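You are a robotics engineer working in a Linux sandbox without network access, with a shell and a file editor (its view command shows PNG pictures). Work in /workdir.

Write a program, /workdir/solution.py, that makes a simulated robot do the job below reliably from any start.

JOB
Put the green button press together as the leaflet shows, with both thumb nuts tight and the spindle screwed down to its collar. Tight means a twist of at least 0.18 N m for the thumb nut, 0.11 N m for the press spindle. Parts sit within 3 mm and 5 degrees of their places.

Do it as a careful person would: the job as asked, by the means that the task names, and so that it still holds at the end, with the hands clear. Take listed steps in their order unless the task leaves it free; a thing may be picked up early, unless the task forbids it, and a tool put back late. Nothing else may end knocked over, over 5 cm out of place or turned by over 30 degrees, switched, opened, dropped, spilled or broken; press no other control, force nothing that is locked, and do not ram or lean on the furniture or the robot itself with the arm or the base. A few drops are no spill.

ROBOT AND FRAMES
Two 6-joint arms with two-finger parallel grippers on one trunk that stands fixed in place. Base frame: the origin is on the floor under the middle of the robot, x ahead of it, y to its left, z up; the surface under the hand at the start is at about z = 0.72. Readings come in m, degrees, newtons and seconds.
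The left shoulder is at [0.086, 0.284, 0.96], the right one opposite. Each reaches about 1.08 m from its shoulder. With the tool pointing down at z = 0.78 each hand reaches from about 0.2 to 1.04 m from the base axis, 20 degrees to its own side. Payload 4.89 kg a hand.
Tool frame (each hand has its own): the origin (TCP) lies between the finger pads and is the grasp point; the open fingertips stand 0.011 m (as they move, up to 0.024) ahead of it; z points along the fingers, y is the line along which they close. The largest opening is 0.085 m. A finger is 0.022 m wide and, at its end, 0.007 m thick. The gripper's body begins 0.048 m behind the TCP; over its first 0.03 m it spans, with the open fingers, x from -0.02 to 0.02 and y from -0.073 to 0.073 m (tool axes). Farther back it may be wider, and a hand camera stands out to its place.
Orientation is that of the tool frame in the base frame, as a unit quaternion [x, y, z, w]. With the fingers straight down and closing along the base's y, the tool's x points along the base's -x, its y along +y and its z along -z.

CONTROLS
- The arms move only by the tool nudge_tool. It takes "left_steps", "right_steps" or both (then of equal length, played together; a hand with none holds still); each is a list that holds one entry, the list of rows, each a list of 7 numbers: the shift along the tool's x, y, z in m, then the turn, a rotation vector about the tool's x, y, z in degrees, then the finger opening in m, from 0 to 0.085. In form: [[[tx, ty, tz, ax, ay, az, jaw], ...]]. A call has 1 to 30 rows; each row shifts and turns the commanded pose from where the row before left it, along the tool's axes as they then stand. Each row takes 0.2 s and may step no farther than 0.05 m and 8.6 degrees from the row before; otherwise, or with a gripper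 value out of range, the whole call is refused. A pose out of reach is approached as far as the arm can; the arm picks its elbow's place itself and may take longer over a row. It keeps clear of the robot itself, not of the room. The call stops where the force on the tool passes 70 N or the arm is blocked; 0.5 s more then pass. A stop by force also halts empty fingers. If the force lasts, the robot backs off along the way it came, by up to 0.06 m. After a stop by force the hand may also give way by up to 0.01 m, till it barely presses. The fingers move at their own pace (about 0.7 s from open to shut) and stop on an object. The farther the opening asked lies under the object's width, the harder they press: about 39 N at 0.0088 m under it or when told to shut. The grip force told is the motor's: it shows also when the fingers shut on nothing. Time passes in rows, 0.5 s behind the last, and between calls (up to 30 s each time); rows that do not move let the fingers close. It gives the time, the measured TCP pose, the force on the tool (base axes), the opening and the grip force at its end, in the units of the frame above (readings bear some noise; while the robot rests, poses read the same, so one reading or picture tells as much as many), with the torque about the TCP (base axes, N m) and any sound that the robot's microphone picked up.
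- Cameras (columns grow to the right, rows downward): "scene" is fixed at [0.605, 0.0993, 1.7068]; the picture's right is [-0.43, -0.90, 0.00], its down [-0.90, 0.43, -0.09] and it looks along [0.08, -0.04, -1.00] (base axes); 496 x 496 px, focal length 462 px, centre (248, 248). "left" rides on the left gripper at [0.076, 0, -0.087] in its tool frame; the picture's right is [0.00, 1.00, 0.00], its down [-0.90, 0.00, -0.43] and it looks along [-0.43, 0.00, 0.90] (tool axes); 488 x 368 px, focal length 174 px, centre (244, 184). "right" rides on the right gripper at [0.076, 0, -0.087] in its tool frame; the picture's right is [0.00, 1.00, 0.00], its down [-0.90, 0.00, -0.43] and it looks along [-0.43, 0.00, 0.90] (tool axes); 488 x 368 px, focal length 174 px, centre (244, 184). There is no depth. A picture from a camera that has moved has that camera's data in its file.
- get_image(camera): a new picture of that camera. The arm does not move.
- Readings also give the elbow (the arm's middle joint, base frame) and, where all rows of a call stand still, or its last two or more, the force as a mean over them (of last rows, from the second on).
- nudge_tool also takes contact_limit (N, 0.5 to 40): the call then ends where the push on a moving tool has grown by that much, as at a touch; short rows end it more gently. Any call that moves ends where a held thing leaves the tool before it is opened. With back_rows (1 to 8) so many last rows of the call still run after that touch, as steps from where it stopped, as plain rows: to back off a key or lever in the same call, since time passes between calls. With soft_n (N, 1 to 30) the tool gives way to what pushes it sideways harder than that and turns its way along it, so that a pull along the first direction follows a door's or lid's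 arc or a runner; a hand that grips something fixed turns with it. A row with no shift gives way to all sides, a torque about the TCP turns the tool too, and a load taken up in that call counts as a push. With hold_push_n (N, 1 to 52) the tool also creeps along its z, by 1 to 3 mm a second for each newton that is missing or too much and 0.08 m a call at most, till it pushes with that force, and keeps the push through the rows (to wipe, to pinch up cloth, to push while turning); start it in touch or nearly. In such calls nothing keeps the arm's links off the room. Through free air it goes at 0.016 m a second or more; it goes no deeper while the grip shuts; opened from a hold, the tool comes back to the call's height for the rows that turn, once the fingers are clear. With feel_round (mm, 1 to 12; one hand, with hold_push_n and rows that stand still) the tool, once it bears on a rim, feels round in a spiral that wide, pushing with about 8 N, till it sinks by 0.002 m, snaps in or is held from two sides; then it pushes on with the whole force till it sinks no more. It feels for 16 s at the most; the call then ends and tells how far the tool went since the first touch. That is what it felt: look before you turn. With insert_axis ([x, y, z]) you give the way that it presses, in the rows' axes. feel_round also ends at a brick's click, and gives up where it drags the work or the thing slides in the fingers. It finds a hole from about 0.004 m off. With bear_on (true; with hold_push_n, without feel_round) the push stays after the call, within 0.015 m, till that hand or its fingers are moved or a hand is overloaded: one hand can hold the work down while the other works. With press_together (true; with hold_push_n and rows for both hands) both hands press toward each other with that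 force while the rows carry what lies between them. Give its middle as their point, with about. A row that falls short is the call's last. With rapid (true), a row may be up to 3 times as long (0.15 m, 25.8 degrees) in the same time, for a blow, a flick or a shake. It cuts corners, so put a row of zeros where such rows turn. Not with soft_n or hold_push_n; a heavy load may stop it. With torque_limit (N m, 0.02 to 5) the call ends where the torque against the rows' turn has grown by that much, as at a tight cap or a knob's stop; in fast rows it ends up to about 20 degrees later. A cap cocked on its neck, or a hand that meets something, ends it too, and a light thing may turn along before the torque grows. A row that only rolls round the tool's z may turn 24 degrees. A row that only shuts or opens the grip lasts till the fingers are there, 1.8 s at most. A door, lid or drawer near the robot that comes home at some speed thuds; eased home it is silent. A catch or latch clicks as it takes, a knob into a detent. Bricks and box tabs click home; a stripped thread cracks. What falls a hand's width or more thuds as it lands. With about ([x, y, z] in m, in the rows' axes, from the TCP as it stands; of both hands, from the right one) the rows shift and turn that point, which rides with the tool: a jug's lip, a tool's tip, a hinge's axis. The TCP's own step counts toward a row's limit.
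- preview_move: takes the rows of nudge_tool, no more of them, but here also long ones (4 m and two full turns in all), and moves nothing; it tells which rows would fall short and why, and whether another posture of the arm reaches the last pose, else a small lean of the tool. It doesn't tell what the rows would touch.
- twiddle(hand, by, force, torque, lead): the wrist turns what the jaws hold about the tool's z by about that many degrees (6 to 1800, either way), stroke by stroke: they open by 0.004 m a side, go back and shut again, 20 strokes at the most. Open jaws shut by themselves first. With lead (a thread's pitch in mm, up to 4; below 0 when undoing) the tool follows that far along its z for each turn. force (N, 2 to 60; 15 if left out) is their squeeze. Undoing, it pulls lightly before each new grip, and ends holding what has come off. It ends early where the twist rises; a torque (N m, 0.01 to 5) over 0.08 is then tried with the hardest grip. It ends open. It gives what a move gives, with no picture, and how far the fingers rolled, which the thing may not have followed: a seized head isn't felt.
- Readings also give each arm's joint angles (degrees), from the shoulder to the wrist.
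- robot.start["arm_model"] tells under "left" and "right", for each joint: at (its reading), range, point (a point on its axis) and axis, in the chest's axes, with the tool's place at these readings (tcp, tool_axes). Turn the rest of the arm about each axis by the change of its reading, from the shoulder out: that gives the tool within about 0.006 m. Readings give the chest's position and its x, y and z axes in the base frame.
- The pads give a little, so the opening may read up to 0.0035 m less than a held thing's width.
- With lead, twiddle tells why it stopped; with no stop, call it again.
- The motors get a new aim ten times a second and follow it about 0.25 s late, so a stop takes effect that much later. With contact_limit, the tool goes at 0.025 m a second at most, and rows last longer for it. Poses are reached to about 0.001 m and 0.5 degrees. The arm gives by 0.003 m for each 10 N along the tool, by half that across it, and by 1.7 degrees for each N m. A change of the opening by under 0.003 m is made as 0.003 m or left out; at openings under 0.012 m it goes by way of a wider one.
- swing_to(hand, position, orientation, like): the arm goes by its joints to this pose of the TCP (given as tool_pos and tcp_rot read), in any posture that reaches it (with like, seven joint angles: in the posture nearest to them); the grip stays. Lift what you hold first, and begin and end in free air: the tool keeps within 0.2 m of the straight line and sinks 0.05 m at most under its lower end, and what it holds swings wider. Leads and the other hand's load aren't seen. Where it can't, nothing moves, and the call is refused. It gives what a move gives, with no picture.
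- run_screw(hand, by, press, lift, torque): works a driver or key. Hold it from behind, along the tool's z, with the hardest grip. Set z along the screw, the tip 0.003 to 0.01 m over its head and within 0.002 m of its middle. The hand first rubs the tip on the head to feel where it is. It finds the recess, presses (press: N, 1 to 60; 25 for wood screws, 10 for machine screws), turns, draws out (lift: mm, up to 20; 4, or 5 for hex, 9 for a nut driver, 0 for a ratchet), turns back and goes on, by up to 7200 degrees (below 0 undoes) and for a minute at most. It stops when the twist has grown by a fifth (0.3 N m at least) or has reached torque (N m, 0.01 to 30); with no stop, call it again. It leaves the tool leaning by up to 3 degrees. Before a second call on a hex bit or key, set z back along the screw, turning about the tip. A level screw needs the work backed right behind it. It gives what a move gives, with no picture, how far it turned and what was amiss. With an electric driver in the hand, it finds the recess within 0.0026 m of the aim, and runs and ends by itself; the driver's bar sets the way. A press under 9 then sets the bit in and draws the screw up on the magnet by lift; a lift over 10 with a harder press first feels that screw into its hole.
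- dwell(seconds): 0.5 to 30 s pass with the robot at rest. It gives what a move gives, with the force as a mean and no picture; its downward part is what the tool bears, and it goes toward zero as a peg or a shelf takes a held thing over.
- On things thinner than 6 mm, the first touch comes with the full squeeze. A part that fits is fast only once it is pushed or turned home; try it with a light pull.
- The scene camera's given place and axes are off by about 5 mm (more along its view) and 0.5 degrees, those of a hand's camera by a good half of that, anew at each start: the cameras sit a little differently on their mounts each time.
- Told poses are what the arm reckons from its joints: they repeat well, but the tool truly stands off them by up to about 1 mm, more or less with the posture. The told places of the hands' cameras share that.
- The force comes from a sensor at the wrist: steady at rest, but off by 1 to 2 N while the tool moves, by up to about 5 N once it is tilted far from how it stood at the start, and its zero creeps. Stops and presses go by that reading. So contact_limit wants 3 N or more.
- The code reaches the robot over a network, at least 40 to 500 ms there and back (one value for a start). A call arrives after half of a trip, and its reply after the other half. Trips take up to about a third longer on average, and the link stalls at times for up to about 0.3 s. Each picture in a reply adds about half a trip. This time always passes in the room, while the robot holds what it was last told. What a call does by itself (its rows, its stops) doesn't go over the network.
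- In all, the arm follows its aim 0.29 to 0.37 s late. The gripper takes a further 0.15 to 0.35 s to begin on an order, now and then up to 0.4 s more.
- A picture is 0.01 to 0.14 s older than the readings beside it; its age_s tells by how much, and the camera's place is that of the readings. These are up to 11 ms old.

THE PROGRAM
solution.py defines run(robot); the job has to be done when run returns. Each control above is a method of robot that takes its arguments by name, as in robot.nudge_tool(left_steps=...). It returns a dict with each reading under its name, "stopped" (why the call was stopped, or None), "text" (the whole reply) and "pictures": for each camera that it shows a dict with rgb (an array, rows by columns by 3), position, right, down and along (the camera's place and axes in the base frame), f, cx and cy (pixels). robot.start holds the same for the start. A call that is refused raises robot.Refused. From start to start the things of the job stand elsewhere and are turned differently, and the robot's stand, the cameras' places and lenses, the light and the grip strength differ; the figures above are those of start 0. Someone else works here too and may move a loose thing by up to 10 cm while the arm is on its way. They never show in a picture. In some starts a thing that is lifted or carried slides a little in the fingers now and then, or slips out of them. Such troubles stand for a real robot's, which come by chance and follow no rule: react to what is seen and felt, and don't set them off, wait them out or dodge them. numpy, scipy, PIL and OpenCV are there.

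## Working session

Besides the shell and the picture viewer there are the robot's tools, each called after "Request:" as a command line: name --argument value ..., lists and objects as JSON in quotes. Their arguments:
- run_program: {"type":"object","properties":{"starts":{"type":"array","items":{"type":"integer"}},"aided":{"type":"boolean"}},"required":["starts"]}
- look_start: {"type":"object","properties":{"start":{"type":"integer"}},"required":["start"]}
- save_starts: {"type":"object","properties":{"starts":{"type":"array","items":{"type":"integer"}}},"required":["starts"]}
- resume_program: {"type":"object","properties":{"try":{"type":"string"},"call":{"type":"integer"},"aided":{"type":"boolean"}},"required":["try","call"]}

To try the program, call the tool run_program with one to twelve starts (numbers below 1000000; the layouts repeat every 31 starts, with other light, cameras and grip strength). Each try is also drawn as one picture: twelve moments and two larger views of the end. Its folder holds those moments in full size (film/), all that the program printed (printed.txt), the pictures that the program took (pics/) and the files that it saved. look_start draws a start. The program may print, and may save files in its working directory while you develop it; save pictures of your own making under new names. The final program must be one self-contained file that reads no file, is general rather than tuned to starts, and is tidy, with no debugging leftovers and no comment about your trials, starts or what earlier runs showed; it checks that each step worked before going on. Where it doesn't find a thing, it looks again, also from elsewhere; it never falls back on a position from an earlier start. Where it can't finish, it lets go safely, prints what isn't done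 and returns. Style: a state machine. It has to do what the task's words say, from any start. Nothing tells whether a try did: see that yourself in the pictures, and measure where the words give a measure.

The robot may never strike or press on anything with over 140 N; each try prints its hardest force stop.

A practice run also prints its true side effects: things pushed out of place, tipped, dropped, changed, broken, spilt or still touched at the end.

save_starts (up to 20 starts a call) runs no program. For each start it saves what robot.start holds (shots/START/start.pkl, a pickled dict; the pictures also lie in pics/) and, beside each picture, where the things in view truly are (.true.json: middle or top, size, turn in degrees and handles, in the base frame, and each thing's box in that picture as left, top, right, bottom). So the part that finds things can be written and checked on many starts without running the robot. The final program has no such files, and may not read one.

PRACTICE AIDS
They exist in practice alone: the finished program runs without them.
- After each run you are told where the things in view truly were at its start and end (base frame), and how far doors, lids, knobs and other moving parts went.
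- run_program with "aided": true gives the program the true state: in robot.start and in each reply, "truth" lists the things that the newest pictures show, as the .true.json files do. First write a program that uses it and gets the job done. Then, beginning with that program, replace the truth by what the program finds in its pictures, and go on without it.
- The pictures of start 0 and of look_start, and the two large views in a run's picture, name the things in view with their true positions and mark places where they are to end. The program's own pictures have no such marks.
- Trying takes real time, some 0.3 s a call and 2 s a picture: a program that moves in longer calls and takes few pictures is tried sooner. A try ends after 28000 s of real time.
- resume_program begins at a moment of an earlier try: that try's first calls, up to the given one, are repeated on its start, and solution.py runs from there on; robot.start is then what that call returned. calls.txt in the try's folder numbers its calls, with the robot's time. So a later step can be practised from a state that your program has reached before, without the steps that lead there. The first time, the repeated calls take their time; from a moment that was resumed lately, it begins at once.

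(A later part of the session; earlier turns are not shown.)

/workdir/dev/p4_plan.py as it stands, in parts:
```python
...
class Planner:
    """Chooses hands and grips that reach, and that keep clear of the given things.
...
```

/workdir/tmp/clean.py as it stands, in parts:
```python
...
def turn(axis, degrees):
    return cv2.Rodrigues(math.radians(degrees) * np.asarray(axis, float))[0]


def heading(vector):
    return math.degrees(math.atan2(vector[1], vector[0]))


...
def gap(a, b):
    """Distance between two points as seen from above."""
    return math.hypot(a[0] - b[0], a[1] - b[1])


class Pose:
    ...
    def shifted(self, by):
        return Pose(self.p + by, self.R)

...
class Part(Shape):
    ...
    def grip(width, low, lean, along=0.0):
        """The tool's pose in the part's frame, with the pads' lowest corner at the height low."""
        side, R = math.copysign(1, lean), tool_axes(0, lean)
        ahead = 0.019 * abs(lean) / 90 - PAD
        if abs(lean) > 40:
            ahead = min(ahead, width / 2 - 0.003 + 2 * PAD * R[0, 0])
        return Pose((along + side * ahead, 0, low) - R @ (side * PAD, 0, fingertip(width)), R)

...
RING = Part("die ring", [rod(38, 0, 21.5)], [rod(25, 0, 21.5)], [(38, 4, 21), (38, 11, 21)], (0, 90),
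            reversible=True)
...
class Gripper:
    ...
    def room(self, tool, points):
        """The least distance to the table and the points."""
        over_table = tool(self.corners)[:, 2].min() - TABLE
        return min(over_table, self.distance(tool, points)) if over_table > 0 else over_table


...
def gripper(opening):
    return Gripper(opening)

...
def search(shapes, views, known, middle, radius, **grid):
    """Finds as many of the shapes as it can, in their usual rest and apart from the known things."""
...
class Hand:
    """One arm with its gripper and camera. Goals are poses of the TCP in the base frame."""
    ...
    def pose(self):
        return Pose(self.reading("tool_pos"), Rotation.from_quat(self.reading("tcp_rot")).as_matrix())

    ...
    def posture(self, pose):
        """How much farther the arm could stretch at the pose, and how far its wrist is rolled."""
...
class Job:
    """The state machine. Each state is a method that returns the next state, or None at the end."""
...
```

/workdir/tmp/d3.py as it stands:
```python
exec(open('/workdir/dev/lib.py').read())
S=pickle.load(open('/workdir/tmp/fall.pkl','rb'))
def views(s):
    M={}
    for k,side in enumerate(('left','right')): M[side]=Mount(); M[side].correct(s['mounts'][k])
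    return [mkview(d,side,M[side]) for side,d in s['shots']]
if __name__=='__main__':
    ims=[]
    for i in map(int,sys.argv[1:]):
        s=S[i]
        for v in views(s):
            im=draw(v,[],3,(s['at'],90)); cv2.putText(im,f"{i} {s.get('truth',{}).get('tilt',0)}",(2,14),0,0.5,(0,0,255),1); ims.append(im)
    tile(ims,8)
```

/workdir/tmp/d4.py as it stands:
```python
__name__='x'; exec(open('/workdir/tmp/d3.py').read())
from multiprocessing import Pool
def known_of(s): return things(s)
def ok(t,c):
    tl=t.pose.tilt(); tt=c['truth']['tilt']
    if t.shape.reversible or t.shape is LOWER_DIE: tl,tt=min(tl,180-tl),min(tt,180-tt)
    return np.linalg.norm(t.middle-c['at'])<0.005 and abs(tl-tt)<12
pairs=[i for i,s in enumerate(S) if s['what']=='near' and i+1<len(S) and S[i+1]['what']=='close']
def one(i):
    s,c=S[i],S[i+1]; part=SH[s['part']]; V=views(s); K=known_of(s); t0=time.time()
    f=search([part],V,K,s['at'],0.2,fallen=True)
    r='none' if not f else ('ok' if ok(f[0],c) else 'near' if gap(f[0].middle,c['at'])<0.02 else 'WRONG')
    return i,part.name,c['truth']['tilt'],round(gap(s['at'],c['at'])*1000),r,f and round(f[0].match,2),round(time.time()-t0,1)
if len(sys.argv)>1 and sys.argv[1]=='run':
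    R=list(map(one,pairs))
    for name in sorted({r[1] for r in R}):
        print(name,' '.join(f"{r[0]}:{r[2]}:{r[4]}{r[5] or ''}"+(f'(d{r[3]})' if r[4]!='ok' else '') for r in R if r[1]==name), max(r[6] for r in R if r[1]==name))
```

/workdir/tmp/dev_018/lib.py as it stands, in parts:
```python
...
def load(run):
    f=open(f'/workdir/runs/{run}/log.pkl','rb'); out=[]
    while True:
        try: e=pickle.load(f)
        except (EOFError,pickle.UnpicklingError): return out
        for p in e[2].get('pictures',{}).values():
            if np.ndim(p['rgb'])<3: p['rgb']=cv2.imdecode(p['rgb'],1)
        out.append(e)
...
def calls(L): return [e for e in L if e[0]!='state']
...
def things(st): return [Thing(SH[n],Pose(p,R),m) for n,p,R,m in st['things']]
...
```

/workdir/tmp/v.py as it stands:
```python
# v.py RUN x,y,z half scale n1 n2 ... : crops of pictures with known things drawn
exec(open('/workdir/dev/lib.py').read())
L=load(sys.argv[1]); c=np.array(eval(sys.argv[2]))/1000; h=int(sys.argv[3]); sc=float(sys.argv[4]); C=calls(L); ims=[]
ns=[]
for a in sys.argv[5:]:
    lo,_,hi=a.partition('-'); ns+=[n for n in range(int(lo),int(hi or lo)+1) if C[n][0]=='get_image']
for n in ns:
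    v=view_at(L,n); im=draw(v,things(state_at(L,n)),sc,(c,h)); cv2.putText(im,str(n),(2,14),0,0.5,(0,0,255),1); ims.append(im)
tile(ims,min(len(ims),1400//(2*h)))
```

View /workdir/start0/pics/000_scene.png

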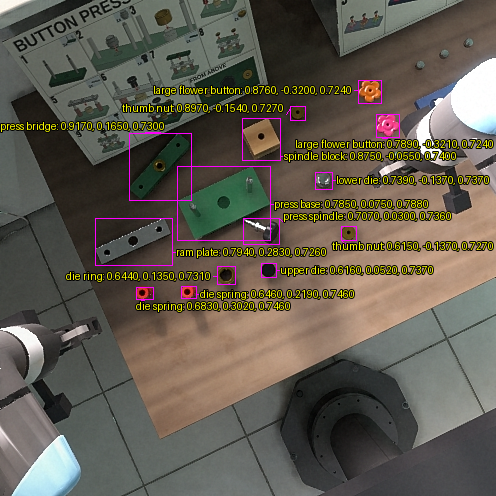

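```bash
cd /workdir; cat dev/lib.py; cat runs/020_start26/printed.txt; grep -n '== approach\|!!\|\*\*\|strays\|examine\]' runs/020_start26/log.txt | cut -c1-190 | head -90
```

```text
import pickle, json, glob, time, os, sys
for _p in sorted(glob.glob('/workdir/dev/p[0-9]_*.py')):
    exec(compile(open(_p).read(), _p, 'exec'))
np.set_printoptions(precision=2, suppress=True, linewidth=180)
def mkview(d, side, mount):
    tool=Pose(d[side+'_tool_pos'], Rotation.from_quat(d[side+'_tcp_rot']).as_matrix())
    return View(d['pictures'][side], mount, tool, d[side+'_width'])
def draw(view, things, scale=2, crop=None, mask=False, gain=1.0):
    im=cv2.resize(np.clip(view.rgb[:,:,::-1]*gain,0,255).astype(np.uint8),None,fx=scale,fy=scale,interpolation=cv2.INTER_CUBIC)
    if mask:
        m=cv2.resize(view.open,None,fx=scale,fy=scale,interpolation=cv2.INTER_NEAREST)
        cs,_=cv2.findContours(m,cv2.RETR_LIST,cv2.CHAIN_APPROX_NONE); cv2.drawContours(im,cs,-1,(255,255,0),1)
    for t in things:
        P,_,w=t.shape.edges(t.pose.inverse()(view.camera.p))
        P=t.pose(P); px=view.project(P)[0]
        for p,ok in zip(px,view.shows(px)):
            if ok: cv2.circle(im,tuple(int(v) for v in ((p+0.5)*scale-0.5).round()),1,(255,0,255),-1)
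    if crop is not None:
        c,h=crop; u,v=((view.project(np.array([c]))[0][0])*scale).astype(int)
        im=cv2.copyMakeBorder(im,h,h,h,h,0); u=int(np.clip(u,0,im.shape[1]-2*h)); v=int(np.clip(v,0,im.shape[0]-2*h)); im=im[v:v+2*h,u:u+2*h]
    return im
def tile(ims,n,path='/workdir/tmp/m.png'):
    ims=list(ims)
    while len(ims)%n: ims.append(np.zeros_like(ims[0]))
    cv2.imwrite(path,np.vstack([np.hstack(ims[i:i+n]) for i in range(0,len(ims),n)]))
def load(run):
    f=open(f'/workdir/runs/{run}/log.pkl','rb'); out=[]
    while True:
        try: e=pickle.load(f)
        except (EOFError,pickle.UnpicklingError): return out
        for p in e[2].get('pictures',{}).values():
            if np.ndim(p['rgb'])<3: p['rgb']=cv2.imdecode(p['rgb'],1)
        out.append(e)
def views_of(L, mounts):
    return [mkview(d,kw['camera'],mounts[kw['camera']]) for n,kw,d in L if n=='get_image']
def truth_of(s):
    T={}
    for k in (s%31,s%31+31):
      for h in ('scene','left','right'):
        p=f'/workdir/shots/{k}/pics/000_{h}.true.json'
        if os.path.exists(p):
            for t in json.load(open(p))['things']: T[(t['name'],round(t['centre'][0],2),round(t['centre'][1],2))]=t
    return list(T.values())
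def state_at(L,n):
    return [d for a,b,d in L if a=='state' and d['n']<=n][-1]
def calls(L): return [e for e in L if e[0]!='state']
SH={s.name:s for s in [BASE,BLOCK,LEAFLET,LOWER_DIE,RING,SPRING,RAM,UPPER_DIE,BRIDGE,NUT,SPINDLE]}
def things(st): return [Thing(SH[n],Pose(p,R),m) for n,p,R,m in st['things']]
def view_at(L,n):
    st=state_at(L,n); c=calls(L)[n]; side=c[1]['camera']; m=Mount(); m.correct(st['mounts'][side=='right'])
    return mkview(c[2],side,m)
Setback: the lower die slipped out of the fingers.
Setback: the die ring is not where it was.
Setback: the die spring slipped out of the fingers.
Setback: the die spring slipped out of the fingers.
Setback: the die spring slipped out of the fingers.
Setback: the die spring slipped out of the fingers.
Setback: the die spring slipped out of the fingers.
Setback: the die spring slipped out of the fingers.
Setback: the thumb nut slipped out of the fingers.
Setback: no hand can take the thumb nut where it lies.
Setback: no hand can take the thumb nut where it lies.
Setback: no hand can take the thumb nut where it lies.
Not done: thumb nut, press spindle
21:== approach call 22 step 0 tilt 0 direct True w34 lean 0/0 cost 0.7
29:!!  grasp Trouble('the lower die slipped out of the fingers')
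40:  strays lower die 0.70(683.1 -71.7 736.8)t0 0.24(509.3 -242.4 737.0)t90
47:  fit[examine] lower die m0.62 at(683.2 -72.0 736.8) d(0.0 -0.3 0.0) r(-0.0 0.0 -0.0)
48:  fit[examine] lower die m0.63 at(682.9 -72.1 736.9) d(-0.2 -0.0 0.1) r(-0.4 1.4 -0.0)
51:== approach call 43 step 0 tilt 0 direct True w34 lean 0/0 cost 0.7
78:== approach call 62 step 1 tilt 0 direct True w38 lean 8/8 cost 0.8
81:!!  approach Trouble('the die ring is not where it was')
96:  strays die ring 0.79(902.7 -146.8 730.7)t0 0.31(995.9 -290.7 739.0)t90 0.30(848.8 -6.6 761.0)t90 0.28(779.8 -1.6 761.0)t90
103:  fit[examine] die ring m0.75 at(902.8 -147.0 730.8) d(0.2 -0.2 0.0) r(-0.0 -0.0 0.0)
104:  fit[examine] die ring m0.76 at(902.9 -147.0 731.0) d(0.0 -0.0 0.2) r(-0.1 -0.5 0.0)
106:== approach call 79 step 1 tilt 0 direct True w38 lean 0/0 cost 0.5
133:== approach call 98 step 2 tilt 0 direct True w24 lean 0/0 cost 0.7
142:** injected drop die spring in carry
155:  strays die spring 0.54(666.0 -36.6 731.8)t90 0.35(758.7 105.3 753.7)t90 0.30(739.6 58.5 753.7)t90 0.29(715.7 82.6 753.7)t90
157:== approach call 114 step 2 tilt 0 direct True w24 lean 0/0 cost 0.6
195:  fit[examine] die spring m0.59 at(666.1 -36.6 731.8) d(0.1 -0.0 0.0) r(-0.0 0.0 0.6)
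196:  fit[examine] die spring m0.59 at(666.0 -36.6 731.7) d(0.1 0.0 -0.0) r(-0.4 0.1 -0.4)
198:== approach call 143 step 3 tilt 90 direct False w24 lean 45/45 cost 3.4
207:!!  grasp Trouble('the die spring slipped out of the fingers')
217:  strays die spring 0.53(662.2 -61.2 731.8)t90 0.26(715.0 59.7 753.7)t90
224:  fit[examine] die spring m0.50 at(662.1 -61.5 731.7) d(-0.1 -0.3 -0.0) r(0.0 -0.0 0.6)
225:  fit[examine] die spring m0.51 at(662.1 -61.7 731.7) d(-0.0 -0.1 -0.1) r(-0.6 0.1 -0.1)
227:== approach call 166 step 3 tilt 90 direct False w24 lean 45/45 cost 3.4
246:  fit[examine] die spring m0.79 at(648.8 -91.5 746.0) d(1.0 0.5 -0.0) r(0.0 0.0 0.0)
247:  fit[examine] die spring m0.80 at(648.7 -91.5 745.7) d(-0.0 0.0 -0.3) r(0.0 0.3 0.0)
249:== approach call 184 step 3 tilt 0 direct True w24 lean 0/0 cost 0.6
257:!!  grasp Trouble('the die spring slipped out of the fingers')
266:  strays die spring 0.54(634.1 -61.6 731.8)t90 0.37(591.3 -322.1 731.8)t90 0.33(514.4 -245.3 731.8)t90 0.25(801.1 -27.4 753.7)t90
273:  fit[examine] die spring m0.52 at(633.9 -61.6 731.8) d(-0.2 -0.1 0.0) r(0.0 0.0 -0.6)
274:  fit[examine] die spring m0.52 at(633.9 -61.6 732.2) d(0.0 0.0 0.4) r(0.4 0.2 -0.0)
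276:== approach call 205 step 3 tilt 90 direct False w24 lean 45/45 cost 3.4
294:  fit[examine] die spring m0.78 at(647.9 -91.6 746.0) d(0.2 0.4 -0.0) r(0.0 -0.0 -0.0)
295:  fit[examine] die spring m0.81 at(648.0 -91.5 745.6) d(0.0 0.1 -0.4) r(0.1 -0.0 0.0)
297:== approach call 222 step 3 tilt 0 direct True w24 lean 0/0 cost 0.6
305:!!  grasp Trouble('the die spring slipped out of the fingers')
314:  strays die spring 0.56(678.2 -127.6 731.8)t90 0.36(591.1 -321.9 731.8)t90 0.25(519.1 -237.0 731.7)t90 0.24(801.0 -27.3 753.7)t90
321:  fit[examine] die spring m0.56 at(678.0 -127.8 731.8) d(-0.2 -0.2 0.0) r(0.0 0.0 -0.1)
322:  fit[examine] die spring m0.55 at(678.0 -127.8 731.8) d(-0.0 -0.0 0.1) r(0.2 0.2 -0.1)
324:== approach call 243 step 3 tilt 90 direct False w24 lean 45/45 cost 3.4
342:  fit[examine] die spring m0.79 at(647.8 -92.8 746.0) d(0.1 -0.8 -0.0) r(0.0 -0.0 -0.0)
343:  fit[examine] die spring m0.79 at(647.9 -92.7 745.8) d(0.0 0.1 -0.2) r(0.3 -0.1 -0.0)
345:== approach call 260 step 3 tilt 0 direct True w24 lean 0/0 cost 0.6
353:!!  grasp Trouble('the die spring slipped out of the fingers')
362:  strays die spring 0.59(663.7 -130.8 731.8)t90 0.36(591.4 -322.6 731.8)t90 0.35(513.4 -244.9 731.8)t90 0.29(715.5 58.4 753.7)t90
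369:  fit[examine] die spring m0.50 at(663.8 -131.0 731.7) d(0.0 -0.1 -0.0) r(-0.0 -0.0 -0.5)
370:  fit[examine] die spring m0.50 at(663.8 -131.0 731.5) d(-0.0 -0.0 -0.2) r(-0.1 -0.0 -0.0)
372:== approach call 281 step 3 tilt 90 direct False w24 lean 45/45 cost 3.4
391:  fit[examine] die spring m0.79 at(648.6 -92.3 746.0) d(0.8 -0.3 -0.0) r(0.0 -0.0 -0.0)
392:  fit[examine] die spring m0.81 at(648.6 -92.2 745.7) d(0.0 0.0 -0.3) r(0.1 0.1 -0.0)
394:== approach call 299 step 3 tilt 0 direct True w24 lean 0/0 cost 0.6
403:** injected drop die spring in carry
415:  strays die spring 0.83(679.4 -33.7 746.0)t0 0.32(716.0 61.0 753.7)t90 0.28(758.4 103.5 753.7)t90
422:  fit[examine] die spring m0.82 at(679.5 -33.7 746.0) d(0.1 -0.0 -0.0) r(-0.0 0.0 -0.0)
423:  fit[examine] die spring m0.82 at(679.4 -33.7 746.0) d(-0.1 -0.0 -0.0) r(-0.0 0.3 0.0)
425:== approach call 322 step 3 tilt 0 direct True w24 lean 0/0 cost 0.6
461:== approach call 347 step 4 tilt 0 direct True w36 lean 0/0 cost 0.6
490:== approach call 368 step 5 tilt 0 direct True w30 lean 40/40 cost 3.4
518:== approach call 390 step 6 tilt 0 direct True w36 lean 0/0 cost 0.6
547:== approach call 412 step 7 tilt 0 direct True w30 lean 0/0 cost 0.5
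635:== approach call 493 step 8 tilt 0 direct True w30 lean 16/16 cost 1.5
645:** injected drop thumb nut in carry
655:  strays thumb nut 0.65(898.1 -6.5 727.5)t180 0.32(1004.5 -291.0 734.7)t90 0.30(823.0 -36.6 756.7)t90 0.30(1120.9 -166.2 727.5)t180
662:  fit[examine] thumb nut m0.65 at(898.2 -6.5 727.5) d(0.1 -0.0 0.0) r(0.0 -0.0 0.0)
663:  fit[examine] thumb nut m0.65 at(898.0 -6.6 728.3) d(-0.1 -0.1 0.8) r(1.0 -1.7 -0.1)
671:  fit[examine] thumb nut m0.65 at(898.1 -6.5 727.5) d(-0.1 0.0 0.0) r(0.0 -0.0 -0.0)
672:  fit[examine] thumb nut m0.65 at(897.9 -6.4 728.4) d(-0.1 0.1 0.9) r(0.6 -0.3 0.0)
680:  fit[examine] thumb nut m0.65 at(898.1 -6.3 727.5) d(0.0 0.2 0.0) r(0.0 -0.0 0.0)
681:  fit[examine] thumb nut m0.64 at(898.0 -6.2 728.1) d(-0.1 0.1 0.6) r(1.8 -1.9 -0.1)
```

```bash
cd /workdir; sed -n '198,207p;249,257p;297,305p;345,353p;394,403p;425,436p' runs/020_start26/log.txt | cut -c1-260; python3 - <<'E'
exec(open('/workdir/dev/lib.py').read())
L=load('020_start26'); C=calls(L)
for n in (149,150,190,191): print(n, C[n][0], C[n][2]['text'][:900] if 'text' in C[n][2] else '', '\n')
E
```

```text
== approach call 143 step 3 tilt 90 direct False w24 lean 45/45 cost 3.4
    144 t340 l 19  p(419.8 448.9 1022.7) F(-0.3 -0.1 -1.1) M[0.0, -0.04, -0.02] w85.3 
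    145 t345 r 23  p(653.1 -68.4 808.6) F(-0.2 -0.9 -0.5) M[0.1, -0.06, 0.03] w85.3 
  fit[approach] die spring m0.74 at(666.1 -35.5 731.8) d(0.2 1.1 -0.0) r(0.0 -0.0 -0.3)
== grasp call 146 step 3
    147 t347 r 3  p(652.8 -66.9 807.8) F(-0.1 -0.8 -0.2) M[0.07, -0.05, 0.04] w36.8 
    148 t350 r 6 {'contact_limit': 8} p(652.3 -66.8 747.8) F(-0.3 -1.4 -0.3) M[0.16, -0.09, 0.04] w36.8 
    149 t352 r 1  p(652.3 -66.9 747.9) F(-0.3 -1.1 0.2) M[0.12, -0.09, 0.02] w23.5 
    150 t353 r 4  p(653.4 -66.7 808.0) F(-0.2 -1.3 -0.7) M[0.17, -0.08, 0.03] w0.0 stopped in row 4 (right hand): the held thing left the tool; the commanded pose is now the measured one
!!  grasp Trouble('the die spring slipped out of the fingers')
== approach call 184 step 3 tilt 0 direct True w24 lean 0/0 cost 0.6
    185 t462 r 24  p(649.0 -91.2 839.7) F(0.5 -0.2 0.7) M[0.06, 0.09, 0.03] w84.7 
  fit[approach] die spring m0.83 at(648.8 -91.4 746.0) d(0.0 0.1 -0.0) r(-0.0 -0.0 -0.0)
== grasp call 186 step 3
    187 t464 r 3  p(649.0 -91.2 839.9) F(-0.2 -0.1 0.6) M[0.07, -0.03, 0.02] w37.7 
    188 t467 r 7 {'contact_limit': 8} p(648.5 -91.6 779.7) F(-0.7 -0.2 0.5) M[0.06, -0.08, 0.03] w37.7 
    189 t468 r 1  p(648.5 -91.6 779.7) F(-0.2 -0.5 0.9) M[0.07, -0.07, 0.02] w23.5 
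    190 t470 r 4  p(648.4 -91.4 840.0) F(-0.3 0.3 0.2) M[-0.01, -0.02, 0.0] w0.0 stopped in row 4 (right hand): the held thing left the tool; the commanded pose is now the measured one
!!  grasp Trouble('the die spring slipped out of the fingers')
== approach call 222 step 3 tilt 0 direct True w24 lean 0/0 cost 0.6
    223 t572 r 24  p(647.8 -92.2 839.9) F(0.0 -0.4 0.7) M[0.09, 0.01, 0.02] w84.7 
  fit[approach] die spring m0.84 at(647.8 -91.6 746.0) d(-0.2 -0.0 -0.0) r(-0.0 -0.0 -0.0)
== grasp call 224 step 3
    225 t575 r 3  p(647.8 -92.2 840.0) F(-0.1 -0.4 0.8) M[0.11, -0.01, 0.02] w36.8 
    226 t578 r 7 {'contact_limit': 8} p(648.1 -92.2 779.7) F(0.1 0.3 1.1) M[-0.01, 0.01, 0.03] w36.8 
    227 t579 r 1  p(648.1 -92.2 779.7) F(0.3 0.5 1.4) M[-0.01, 0.05, 0.04] w23.2 
    228 t580 r 4  p(647.9 -92.0 840.0) F(0.0 -0.3 0.4) M[0.08, 0.02, 0.02] w0.0 stopped in row 4 (right hand): the held thing left the tool; the commanded pose is now the measured one
!!  grasp Trouble('the die spring slipped out of the fingers')
== approach call 260 step 3 tilt 0 direct True w24 lean 0/0 cost 0.6
    261 t682 r 25  p(647.8 -93.1 839.5) F(-0.7 0.0 1.2) M[0.02, -0.09, 0.03] w84.7 
  fit[approach] die spring m0.83 at(647.9 -92.7 746.0) d(0.1 0.1 -0.0) r(-0.0 -0.0 -0.0)
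== grasp call 262 step 3
    263 t684 r 3  p(647.9 -93.1 839.6) F(-0.5 0.1 1.4) M[0.01, -0.06, 0.02] w37.1 
    264 t688 r 7 {'contact_limit': 8} p(647.7 -93.0 779.9) F(-0.1 0.0 0.8) M[0.03, 0.01, 0.0] w37.1 
    265 t689 r 1  p(647.7 -93.0 780.0) F(-0.4 0.4 0.8) M[-0.02, 0.01, 0.01] w23.5 
    266 t690 r 4  p(647.9 -93.1 839.6) F(0.3 0.9 0.2) M[-0.1, 0.06, 0.0] w0.0 stopped in row 4 (right hand): the held thing left the tool; the commanded pose is now the measured one
!!  grasp Trouble('the die spring slipped out of the fingers')
== approach call 299 step 3 tilt 0 direct True w24 lean 0/0 cost 0.6
    300 t792 r 24  p(648.1 -92.2 839.7) F(-0.5 -0.3 1.3) M[0.07, -0.05, 0.03] w85.3 
  fit[approach] die spring m0.84 at(648.5 -92.3 746.0) d(-0.1 -0.0 -0.0) r(-0.0 -0.0 -0.0)
== grasp call 301 step 3
    302 t795 r 3  p(648.1 -92.2 839.8) F(-0.5 -0.3 1.3) M[0.07, -0.05, 0.03] w37.7 
    303 t798 r 6 {'contact_limit': 8} p(648.4 -92.3 779.6) F(-0.6 -0.5 0.7) M[0.1, -0.09, 0.02] w37.7 
    304 t800 r 1  p(648.4 -92.3 779.6) F(-0.8 -0.4 0.9) M[0.11, -0.07, 0.02] w23.2 
    305 t801 r 4  p(648.9 -92.1 839.6) F(-0.1 0.1 0.1) M[0.02, 0.02, 0.0] w23.2 
    306 t803 r 7  p(679.3 -33.1 935.2) F(-0.9 -0.6 0.7) M[0.1, -0.12, 0.02] w23.2 
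** injected drop die spring in carry
== approach call 322 step 3 tilt 0 direct True w24 lean 0/0 cost 0.6
    323 t858 r 26  p(419.6 -450.0 1020.1) F(0.2 -0.4 1.2) M[0.1, 0.05, 0.02] w85.3 
    324 t863 l 20  p(677.9 -33.7 838.0) F(-0.9 -0.7 -0.4) M[0.09, -0.11, 0.0] w85.3 
  fit[approach] die spring m0.77 at(679.4 -33.6 746.0) d(-0.1 0.2 -0.0) r(-0.0 -0.0 0.0)
== grasp call 325 step 3
    326 t865 l 3  p(677.9 -33.7 838.1) F(-0.9 -0.8 -0.3) M[0.11, -0.11, -0.01] w37.1 
    327 t866 l 3  p(678.9 -33.5 839.2) F(-0.8 -0.7 -0.7) M[0.1, -0.11, 0.0] w37.1 
    328 t870 l 7 {'contact_limit': 8} p(679.0 -33.2 779.7) F(-0.9 -0.6 -0.7) M[0.11, -0.12, 0.01] w37.1 
    329 t871 l 1  p(679.1 -33.2 779.7) F(-0.5 -0.2 -1.0) M[0.1, -0.09, 0.01] w23.5 
    330 t873 l 4  p(678.9 -33.3 839.6) F(-0.8 -0.7 -1.2) M[0.09, -0.1, -0.01] w23.5 
== carry call 330 step 3
    331 t876 l 11  p(797.6 131.5 935.6) F(-1.0 -0.6 -0.9) M[0.07, -0.13, 0.01] w23.5 
149 nudge_tool time_s: 351.6
left_tool_pos: [0.4198, 0.4489, 1.0228]
left_tcp_rot: [0.001, 1.0, 0.003, -0.002]
left_contact_force: [0.0, -0.5, -1.2]
left_mean force: [-0.22, -0.61, -1.26]
left_moment: [0.04, -0.01, -0.02]
left_width: 0.0853
left_gripper_force: 0.0
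left_joint angles: [-26.0, -19.9, 0.0, 123.9, 104.1, 90.5, -26.1]
left_elbow: [-0.0669, 0.3501, 1.3599]
right_tool_pos: [0.6523, -0.0669, 0.7479]
right_tcp_rot: [-0.516, 0.767, 0.213, 0.315]
right_contact_force: [-0.3, -1.1, 0.2]
right_mean force: [-0.28, -1.2, -0.02]
right_moment: [0.12, -0.09, 0.02]
right_width: 0.0235
right_gripper_force: 31.7
right_joint angles: [6.5, 48.2, 0.0, 110.8, 184.4, 51.8, -52.5]
right_elbow: [0.3742, -0.3771, 1.243]
right joints allow a turn about the tool's z of: [220.0, -120.0]
chest position: [-0.0001, 0.0001, 0.96]
chest axes: [[1.0, 0.0, 0.0], [0.0, 1.0, 0.0], [0.0, 0.0, 1.0]] 

150 nudge_tool time_s: 352.9
left_tool_pos: [0.4199, 0.4489, 1.0228]
left_tcp_rot: [0.001, 1.0, 0.003, -0.002]
left_contact_force: [-0.1, 0.0, -1.3]
left_mean force: [-0.18, 0.0, -1.27]
left_moment: [-0.02, -0.01, -0.01]
left_width: 0.0853
left_gripper_force: 0.1
left_joint angles: [-26.0, -19.9, 0.0, 123.9, 104.1, 90.5, -26.1]
left_elbow: [-0.0669, 0.3501, 1.3599]
right_tool_pos: [0.6534, -0.0667, 0.808]
right_tcp_rot: [-0.515, 0.767, 0.213, 0.317]
right_contact_force: [-0.2, -1.3, -0.7]
right_mean force: [-0.44, -1.17, -0.62]
right_moment: [0.17, -0.08, 0.03]
right_width: 0.0
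right_gripper_force: 25.9
right_joint angles: [6.5, 40.4, 0.0, 111.9, 177.7, 51.7, -52.3]
right_elbow: [0.3332, -0.382, 1.2839]
right joints allow a turn about the tool's z of: [220.0, -120.0]
chest position: [-0.0001, 0.0001, 0.96]
chest axes: [[1.0, 0.0, -0.0001], [0.0, 1.0, 0.0], [0.0001, 0.0, 1.0]]
stopped in row 4 (right ha 

190 nudge_tool time_s: 469.7
left_tool_pos: [0.4198, 0.4489, 1.0228]
left_tcp_rot: [0.001, 1.0, 0.003, -0.002]
left_contact_force: [-0.3, -0.7, -0.6]
left_mean force: [-0.3, -0.68, -0.61]
left_moment: [0.1, -0.03, 0.0]
left_width: 0.0853
left_gripper_force: 0.0
left_joint angles: [-26.0, -19.9, 0.0, 123.9, 104.1, 90.5, -26.1]
left_elbow: [-0.0669, 0.3501, 1.3599]
right_tool_pos: [0.6484, -0.0914, 0.84]
right_tcp_rot: [-0.216, 0.976, -0.001, 0.0]
right_contact_force: [-0.3, 0.3, 0.2]
right_mean force: [-0.72, -0.46, 0.47]
right_moment: [-0.01, -0.02, 0.0]
right_width: 0.0
right_gripper_force: 25.5
right_joint angles: [17.7, 34.6, 0.0, 90.9, 125.5, 90.1, -7.3]
right_elbow: [0.2881, -0.3398, 1.31]
right joints allow a turn about the tool's z of: [180.0, -160.0]
chest position: [-0.0001, 0.0001, 0.96]
chest axes: [[1.0, 0.0, 0.0], [0.0, 1.0, 0.0], [0.0, 0.0, 1.0]]
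stopped in row 4 (right hand): the held th 

191 nudge_tool time_s: 471.1
left_tool_pos: [0.4198, 0.4489, 1.0228]
left_tcp_rot: [0.001, 1.0, 0.003, -0.002]
left_contact_force: [-0.3, -0.8, -0.6]
left_mean force: [-0.33, -0.76, -0.55]
left_moment: [0.11, -0.02, 0.0]
left_width: 0.0853
left_gripper_force: 0.1
left_joint angles: [-26.0, -19.9, 0.0, 123.9, 104.1, 90.5, -26.1]
left_elbow: [-0.0669, 0.3501, 1.3599]
right_tool_pos: [0.6484, -0.0914, 0.84]
right_tcp_rot: [-0.216, 0.976, -0.001, 0.0]
right_contact_force: [-0.4, 0.3, 0.2]
right_mean force: [-0.44, 0.06, 0.05]
right_moment: [-0.01, -0.04, 0.0]
right_width: 0.0319
right_gripper_force: 0.1
right_joint angles: [17.7, 34.6, 0.0, 90.9, 125.6, 90.1, -7.3]
right_elbow: [0.2881, -0.3398, 1.31]
right joints allow a turn about the tool's z of: [180.0, -160.0]
chest position: [-0.0001, 0.0001, 0.96]
chest axes: [[1.0, 0.0, 0.0], [0.0, 1.0, 0.0], [0.0, 0.0, 1.0]] 
```

```bash
cd /workdir; cat > tmp/s1.py <<'E'
import glob,re,sys
for f in sorted(glob.glob('runs/0[12]*/log.txt')):
    if int(f[5:8])<int(sys.argv[1]): continue
    ls=open(f).read().split('\n'); picks=0; out=[]
    for i,l in enumerate(ls):
        if l.startswith('== approach'): ap=l
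        if l.startswith('== grasp'): picks+=1; g=i
        if l.startswith('!!') and ('slipped' in l or 'shifted' in l) and not any('**' in x for x in ls[i-3:i]):
            mv=[x for x in ls[g:i] if x.startswith('    ')]
            m=re.search(r'stopped in row (\d+)',mv[-1]); 
            out.append(f"{l.split()[1]}:{l.split('the ')[1].split(' s')[0][-6:]}#{picks} {mv[-1].split()[2]} row{m and m.group(1)}/{mv[-1].split()[3]} {re.search(r'lean (\S+)',ap).group(1) if 'lean' in ap else ''}")
    print(f[5:-8],picks,' | '.join(out))
E
python3 tmp/s1.py 13
```

```text
013_start1 11 
013_start13 10 
013_start2 10 
013_start3 9 
013_start4 2 grasp:er die#2 l row4/4 
013_start5 10 
013_start6 11 
013_start7 11 
018_start10 11 insert:er die#1 r row5/5  | carry: plate#5 l row6/14 
018_start11 11 grasp: plate#5 l row4/4 
018_start12 10 
018_start14 10 
018_start15 10 
018_start16 10 
018_start17 9 
018_start18 10 
018_start19 8 carry:die#3 r row7/11 
018_start20 1 carry:er die#1 l row6/20 
018_start8 10 
018_start9 10 
019_start1 9 
019_start21 9 
019_start22 9 
019_start23 10 grasp: plate#9 l row3/4 
019_start24 9 grasp:er die#1 l row4/4 
019_start25 10 
019_start26 10 grasp:bridge#10 l row4/4 
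019_start27 9 
019_start29 10 
019_start3 10 grasp:bridge#10 l row4/4 
019_start30 10 grasp:die#2 r row4/4  | grasp:bridge#10 r row4/4 
019_start5 9 
020_start17 17 grasp:er die#9 r row4/4 0/0
020_start21 14 
020_start22 8 
020_start23 2 carry:er die#2 l row8/10 0/0
020_start24 9 grasp:er die#1 l row4/4 40/40 | grasp:er die#4 l row4/4 0/0
020_start25 13 
020_start26 20 grasp:er die#1 r row4/4 0/0 | grasp:die#6 r row4/4 45/45 | grasp:die#8 r row4/4 0/0 | grasp:die#10 r row4/4 0/0 | grasp:die#12 r row4/4 0/0
020_start27 14 
020_start28 2 
020_start29 1 
020_start30 13 grasp:e ring#2 l row4/4 0/0 | carry:bridge#10 r row9/22 0/0
020_start4 24 grasp:er die#3 l row4/4 0/0 | carry:mb nut#20 l row5/12 0/0
```

```bash
cd /workdir; cat tmp/a8.py; cat dev/e1.py; python3 tmp/v.py 020_start28 1000,0,740 200 2.5 1-22 2>&1 | tail -1
```

```text
exec(open('/workdir/dev/lib.py').read())
rd=pickle.load(open('/workdir/shots/0/start.pkl','rb'))
class R: start=rd
def job_for(s,spin=None):
    J=Job(R); T=truth_of(s); things=[]
    for t in T:
        if t['name'] in SH and not any(q.shape.name==t['name'] and gap(q.middle,t['centre'])<0.015 for q in things):
            sh=SH[t['name']]; yaw=spin if sh is SPINDLE else t['yaw']
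            things.append(Thing(sh,Pose((*t['centre'][:2],TABLE),turn(Z,yaw))@sh.rests[0]))
    if not any(t.shape is BASE for t in things):
        things.append(Thing(BASE,Pose({9:(.835,-.075,.72),20:(.785,.025,.72),21:(.835,.025,.72),28:(.935,.025,.72)}.get(s,(.8,0,.72)),turn(Z,90))))
    J.base=b=[t for t in things if t.shape is BASE][0]
    J.bench=F=Pose(b.pose.p,turn(Z,wrap(heading(b.pose.R[:,1]),180)))
    J.fixtures=[Thing(LEAFLET,F@Pose((0.16 if s==28 else 0.195,0.02,0))@LEAFLET.rests[0])]+[t for t in things if t.shape is BLOCK]
    J.loose=[t for t in things if t.shape not in (BASE,BLOCK)]
    return J
tl=lambda r:round(r.tool.tilt(-Z))
def step(J):
    out=''
    for k in range(5):
        st=J.choose()
        if st.__name__=='choose': return out+'FAIL'
        if st.__name__=='seek': return 'none'
        tr=J.plan; out+=f"{tr.hand.side[0]}{tl(tr.pick)}/{tl(tr.put)}:{tr.cost:.1f}"+('' if tr.grip.width==J.thing.shape.width else f'w{tr.grip.width*1000:.0f}')
        J.thing.pose=tr.put.part
        if J.direct: return out
        out+='>'
    return out+'LOOP'
def advance(J):
    p=J.step.part; c=[t for t in J.loose if t.shape is p]
    if c: J.forget(J.thing if J.thing in c else c[0])
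    J.mounted.append(Thing(p,J.seat(J.step,J.step.home)))
if __name__=='__main__':
  for a in sys.argv[1:]:
    s,_,spin=a.partition(':'); J=job_for(int(s),float(spin or 0)); out=[]; t0=time.time()
    for k in range(10):
        out.append(step(J) if not spin or k==9 else ''); advance(J)
    print(a,*out,round(time.time()-t0),flush=True)
def run(robot):
    b = Bot(robot)
    print(robot.start.keys())
    import os, sys; print(os.getcwd(), os.listdir('.'), os.cpu_count())
    t=time.time()
    r = b.L.go([0.55, 0.45, 1.05])
    print(time.time()-t, r.keys(), r['text'], r['pictures'].keys())
    t=time.time()
    r = b.snap('left','a')
    print(time.time()-t, r.keys(), r['text'], r['pictures'].keys())
    # leaflet
    for y in (0.17, 0.0):
        R = Rot.from_euler('y', -35, degrees=True).as_matrix() @ down(0)
        r = b.R.go([0.93, y, 0.98], R)
        print(r['text'])
        b.snap('right', 'leaf')
    r = b.R.go([0.8, 0.0, 1.0], down(0))
    b.save()
```

View /workdir/shots/28/pics/000_scene.png

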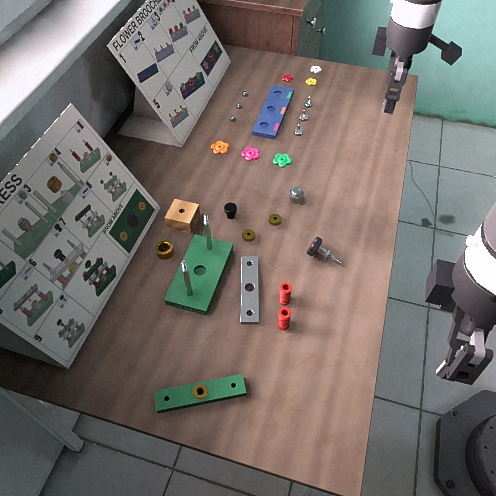

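```bash
cd /workdir; cat > tmp/r1.py <<'E'
exec(open('/workdir/dev/lib.py').read())
L=load('020_start28'); st=[d for a,b,d in L if a=='state' and b=='approach'][1]
T=things(st); print([(t.shape.name,(t.middle*1000).round(),round(heading(t.pose.R[:,0]))) for t in T])
class R: start=calls(L)[0][2]
J=Job.__new__(Job); hands=[Hand(None,R.start,s) for s in('left','right')]
ring=[t for t in T if t.shape is RING][0]; oth=[t for t in T if t is not ring]
P=Planner(hands,oth,True); res=[]
for h in hands:
  for lean in list(range(-64,-28,2))+list(range(30,66,2)):
    for low in (4,11,14):
      g=RING.grip(.038,low/1000,lean)
      for az in range(0,360,2):
        tool=Pose(ring.pose.p,turn(Z,az))@g
        s,roll=h.posture(tool); s2=h.posture(tool.shifted(.06*Z))[0]
        if min(s,s2)<0.001 or roll>169: continue
        body=gripper(0.048)
        rooms=[(min(body.room(tool.shifted(k*.06*Z),t.skin) for k in (0,.5,1)),t.shape.name) for t in oth if gap(t.middle,ring.middle)<.3]
        res.append((round(min(rooms)[0]*1000,1),min(rooms)[1],h.side,lean,low,az,round(min(s,s2)*1000,1),round(roll)))
for side in('left','right'):
  for sg in (1,-1):
    for r in sorted([r for r in res if r[2]==side and r[3]*sg>0],reverse=True)[:5]: print(r)
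E
python3 tmp/r1.py
```

```text
[('press base', array([936.,  25., 788.]), 90), ('leaflet', array([1099.,   84.,  720.]), -1), ('spindle block', array([1025., -104.,  740.]), 90), ('lower die', array([935.,  26., 749.]), 90), ('ram plate', array([824.,  30., 726.]), 107), ('die ring', array([1032.,   -9.,  731.]), 0), ('upper die', array([ 924., -152.,  737.]), 0), ('press bridge', array([845., 267., 730.]), 28), ('thumb nut', array([ 821., -164.,  727.]), 0), ('thumb nut', array([ 866., -102.,  727.]), 0), ('die spring', array([749.,  33., 746.]), 0), ('die spring', array([737.,  88., 746.]), 0), ('press spindle', array([688., -96., 736.]), 168)]
(np.float64(-0.9), 'press base', 'left', 42, 14, 346, 1.6, 3)
(np.float64(-1.9), 'press base', 'left', 42, 14, 330, 4.7, 12)
(np.float64(-2.1), 'press base', 'left', 42, 14, 344, 2.6, 1)
(np.float64(-2.6), 'press base', 'left', 44, 11, 348, 3.1, 4)
(np.float64(-2.9), 'press base', 'left', 42, 11, 346, 1.2, 3)
(np.float64(-1.9), 'press base', 'left', -42, 14, 150, 4.7, 168)
(np.float64(-3.4), 'press base', 'left', -42, 11, 150, 4.4, 168)
(np.float64(-4.6), 'press base', 'left', -42, 14, 148, 4.2, 167)
(np.float64(-6.0), 'press base', 'left', -42, 11, 148, 3.9, 167)
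(np.float64(-6.1), 'press base', 'left', -44, 14, 150, 8.0, 169)
(np.float64(-0.0), 'spindle block', 'right', 40, 11, 42, 2.4, 24)
(np.float64(-0.1), 'press base', 'right', 42, 14, 42, 6.2, 24)
(np.float64(-0.5), 'press base', 'right', 40, 14, 42, 2.7, 24)
(np.float64(-1.2), 'press base', 'right', 42, 14, 44, 4.6, 26)
(np.float64(-1.5), 'press base', 'right', 40, 14, 44, 1.1, 26)
(np.float64(-0.0), 'spindle block', 'right', -40, 11, 222, 2.4, 156)
(np.float64(-0.1), 'press base', 'right', -42, 14, 222, 6.2, 156)
(np.float64(-0.5), 'press base', 'right', -40, 14, 222, 2.7, 156)
(np.float64(-1.2), 'press base', 'right', -42, 14, 224, 4.6, 154)
(np.float64(-1.5), 'press base', 'right', -40, 14, 224, 1.1, 154)
```

```bash
cd /workdir; grep -n '\*\*\|strays\|== seek\|== look_near\|examine\]' runs/020_start22/log.txt | tail -42 | head -14| cut -c1-200; cat tmp/d7.py; python3 - <<'E'
exec(open('/workdir/dev/lib.py').read())
L=load('020_start22'); C=calls(L)
print([ (d['n'],b) for a,b,d in L if a=='state' and b in('look_near','seek')][:8])
print([t for t in C[-2][2]['truth'] if 'ram' in t['name']], [t for c in C[-40:] for t in c[2].get('truth',[]) if 'ram' in t['name']][:1])
E
```

```text
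35:== look_near call 32 step 0
46:  strays lower die 0.54(758.7 -246.0 737.0)t90 0.32(747.3 118.2 759.0)t90 0.27(747.3 53.7 759.0)t90 0.25(747.4 18.3 759.0)t90
53:  fit[examine] lower die m0.49 at(757.9 -246.0 737.0) d(-0.8 -0.1 0.0) r(-0.0 -0.0 -0.0)
54:  fit[examine] lower die m0.50 at(757.9 -246.1 737.1) d(-0.0 -0.1 0.1) r(-1.3 -0.0 -0.4)
76:  fit[examine] lower die m0.52 at(538.1 195.2 736.7) d(-0.4 -0.4 0.0) r(0.0 0.0 -0.0)
77:  fit[examine] lower die m0.54 at(537.7 195.5 737.1) d(-0.3 0.3 0.3) r(1.3 1.2 -0.0)
116:** injected drop die ring in carry
121:== look_near call 93 step 1
129:  strays die ring 0.86(631.2 69.0 730.7)t0 0.47(388.0 -45.0 739.0)t90 0.44(385.6 37.3 739.0)t90 0.42(384.9 14.5 739.0)t90
136:  fit[examine] die ring m0.75 at(631.3 68.9 730.8) d(0.1 -0.1 0.0) r(-0.0 -0.0 -0.0)
137:  fit[examine] die ring m0.76 at(631.3 68.8 731.1) d(0.0 -0.1 0.4) r(-0.7 -0.3 0.0)
236:** injected drop ram plate in carry
241:== look_near call 175 step 4
247:  strays ram plate 
__name__='x'; exec(open('/workdir/tmp/d4.py').read())
def known_of(s,i):
    K=things(s)
    for j in pairs:
        if j<i and S[j]['run']==s['run']:
            c=S[j+1]; part=SH[c['part']]
            for k,t in enumerate(K):
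                if t.shape is part and gap(t.middle,c['at'])<0.002 and c['truth']['tilt']>20:
                    K[k]=Thing(part,Pose((*c['at'][:2],TABLE),turn(Z,c['truth']['yaw']+90))@part.resting(c['truth']['tilt']))
    return K
def one(i):
    s,c=S[i],S[i+1]; part=SH[s['part']]; V=views(s); K=known_of(s,i); t0=time.time()
    f=strays(part,V,K,s['at'],0.25); dt=time.time()-t0
    rank=next((k for k,t in enumerate(f) if gap(t.middle,c['at'])<0.015),None)
    E=EdgeMap([v.without(K) for v in V],s['at'],0.25); lr=next((k for k,p in enumerate(E.lumps(30)) if gap(p,c['at'])<0.018),None)
    b=best_at(part,(*c['at'][:2]+np.array([0.006,-0.005]),TABLE),views(c)[:3],K)
    return f"{i:4d} {c['truth']['tilt']:4d} d{gap(s['at'],c['at'])*1000:3.0f} lump {lr} rank {rank} {'ok' if rank is not None and ok(f[rank],c) else '--'} [{' '.join(f'{t.match*100:2.0f}' for t in f[:5])}] {dt:.0f}s | {b.match*100:2.0f}"+('  ' if ok(b,c) else ' X')
if len(sys.argv)>1 and sys.argv[1]=='seven':
  cv2.setNumThreads(1); one.__module__='__main__'
  with Pool(2) as P:
    for name in sys.argv[2:]:
        print(name); print('\n'.join(P.map(one,[i for i in pairs if name in S[i]['part'] and (S[i+1]['truth']['tilt'] not in (0,180) or i in(54,109,180))])))
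[(32, 'look_near'), (93, 'look_near'), (175, 'look_near'), (181, 'seek'), (218, 'seek'), (255, 'seek'), (292, 'seek'), (329, 'seek')]
[{'name': 'ram plate', 'centre': [0.781, 0.242, 0.735], 'size': [0.16, 0.036, 0.012], 'yaw': -156.0, 'tilt': 6, 'foot_top_z': [0.72, 0.749]}] [{'name': 'ram plate', 'centre': [0.781, 0.242, 0.735], 'size': [0.16, 0.036, 0.012], 'yaw': -156.0, 'tilt': 6, 'foot_top_z': [0.72, 0.749]}]
```

```bash
cd /workdir; python3 tmp/v.py 020_start22 781,242,735 170 2.2 175-181 182-195; cat tmp/d4.py | head -30; cat tmp/d2.py
```

```text
__name__='x'; exec(open('/workdir/tmp/d3.py').read())
from multiprocessing import Pool
def known_of(s): return things(s)
def ok(t,c):
    tl=t.pose.tilt(); tt=c['truth']['tilt']
    if t.shape.reversible or t.shape is LOWER_DIE: tl,tt=min(tl,180-tl),min(tt,180-tt)
    return np.linalg.norm(t.middle-c['at'])<0.005 and abs(tl-tt)<12
pairs=[i for i,s in enumerate(S) if s['what']=='near' and i+1<len(S) and S[i+1]['what']=='close']
def one(i):
    s,c=S[i],S[i+1]; part=SH[s['part']]; V=views(s); K=known_of(s); t0=time.time()
    f=search([part],V,K,s['at'],0.2,fallen=True)
    r='none' if not f else ('ok' if ok(f[0],c) else 'near' if gap(f[0].middle,c['at'])<0.02 else 'WRONG')
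    return i,part.name,c['truth']['tilt'],round(gap(s['at'],c['at'])*1000),r,f and round(f[0].match,2),round(time.time()-t0,1)
if len(sys.argv)>1 and sys.argv[1]=='run':
    R=list(map(one,pairs))
    for name in sorted({r[1] for r in R}):
        print(name,' '.join(f"{r[0]}:{r[2]}:{r[4]}{r[5] or ''}"+(f'(d{r[3]})' if r[4]!='ok' else '') for r in R if r[1]==name), max(r[6] for r in R if r[1]==name))
exec(open('/workdir/dev/lib.py').read())
S=[]
for run in sorted(os.path.basename(p) for p in glob.glob('/workdir/runs/019_*')):
    L=load(run); cur=None
    for a,b,d in L:
        if a=='state':
            if b=='mark': cur=dict(d,run=run,shots=[]); S.append(cur)
            else: cur=None
        elif a=='get_image' and cur is not None:
            side=b['camera']; cur['shots'].append((side,{k:v for k,v in d.items() if k.startswith(side+'_') or k in('pictures','truth')}))
pickle.dump(S,open('/workdir/tmp/fall.pkl','wb'))
for i,s in enumerate(S):
    if s['what']=='near':
        c=S[i+1] if i+1<len(S) and S[i+1]['what']=='close' else None
        print(i,s['run'][9:],s['part'][:9],len(s['shots']),c and (round(gap(s['at'],c['at'])*1000),c['truth']['tilt'],c['at'][2],len(c['shots'])),end=' | ')
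```

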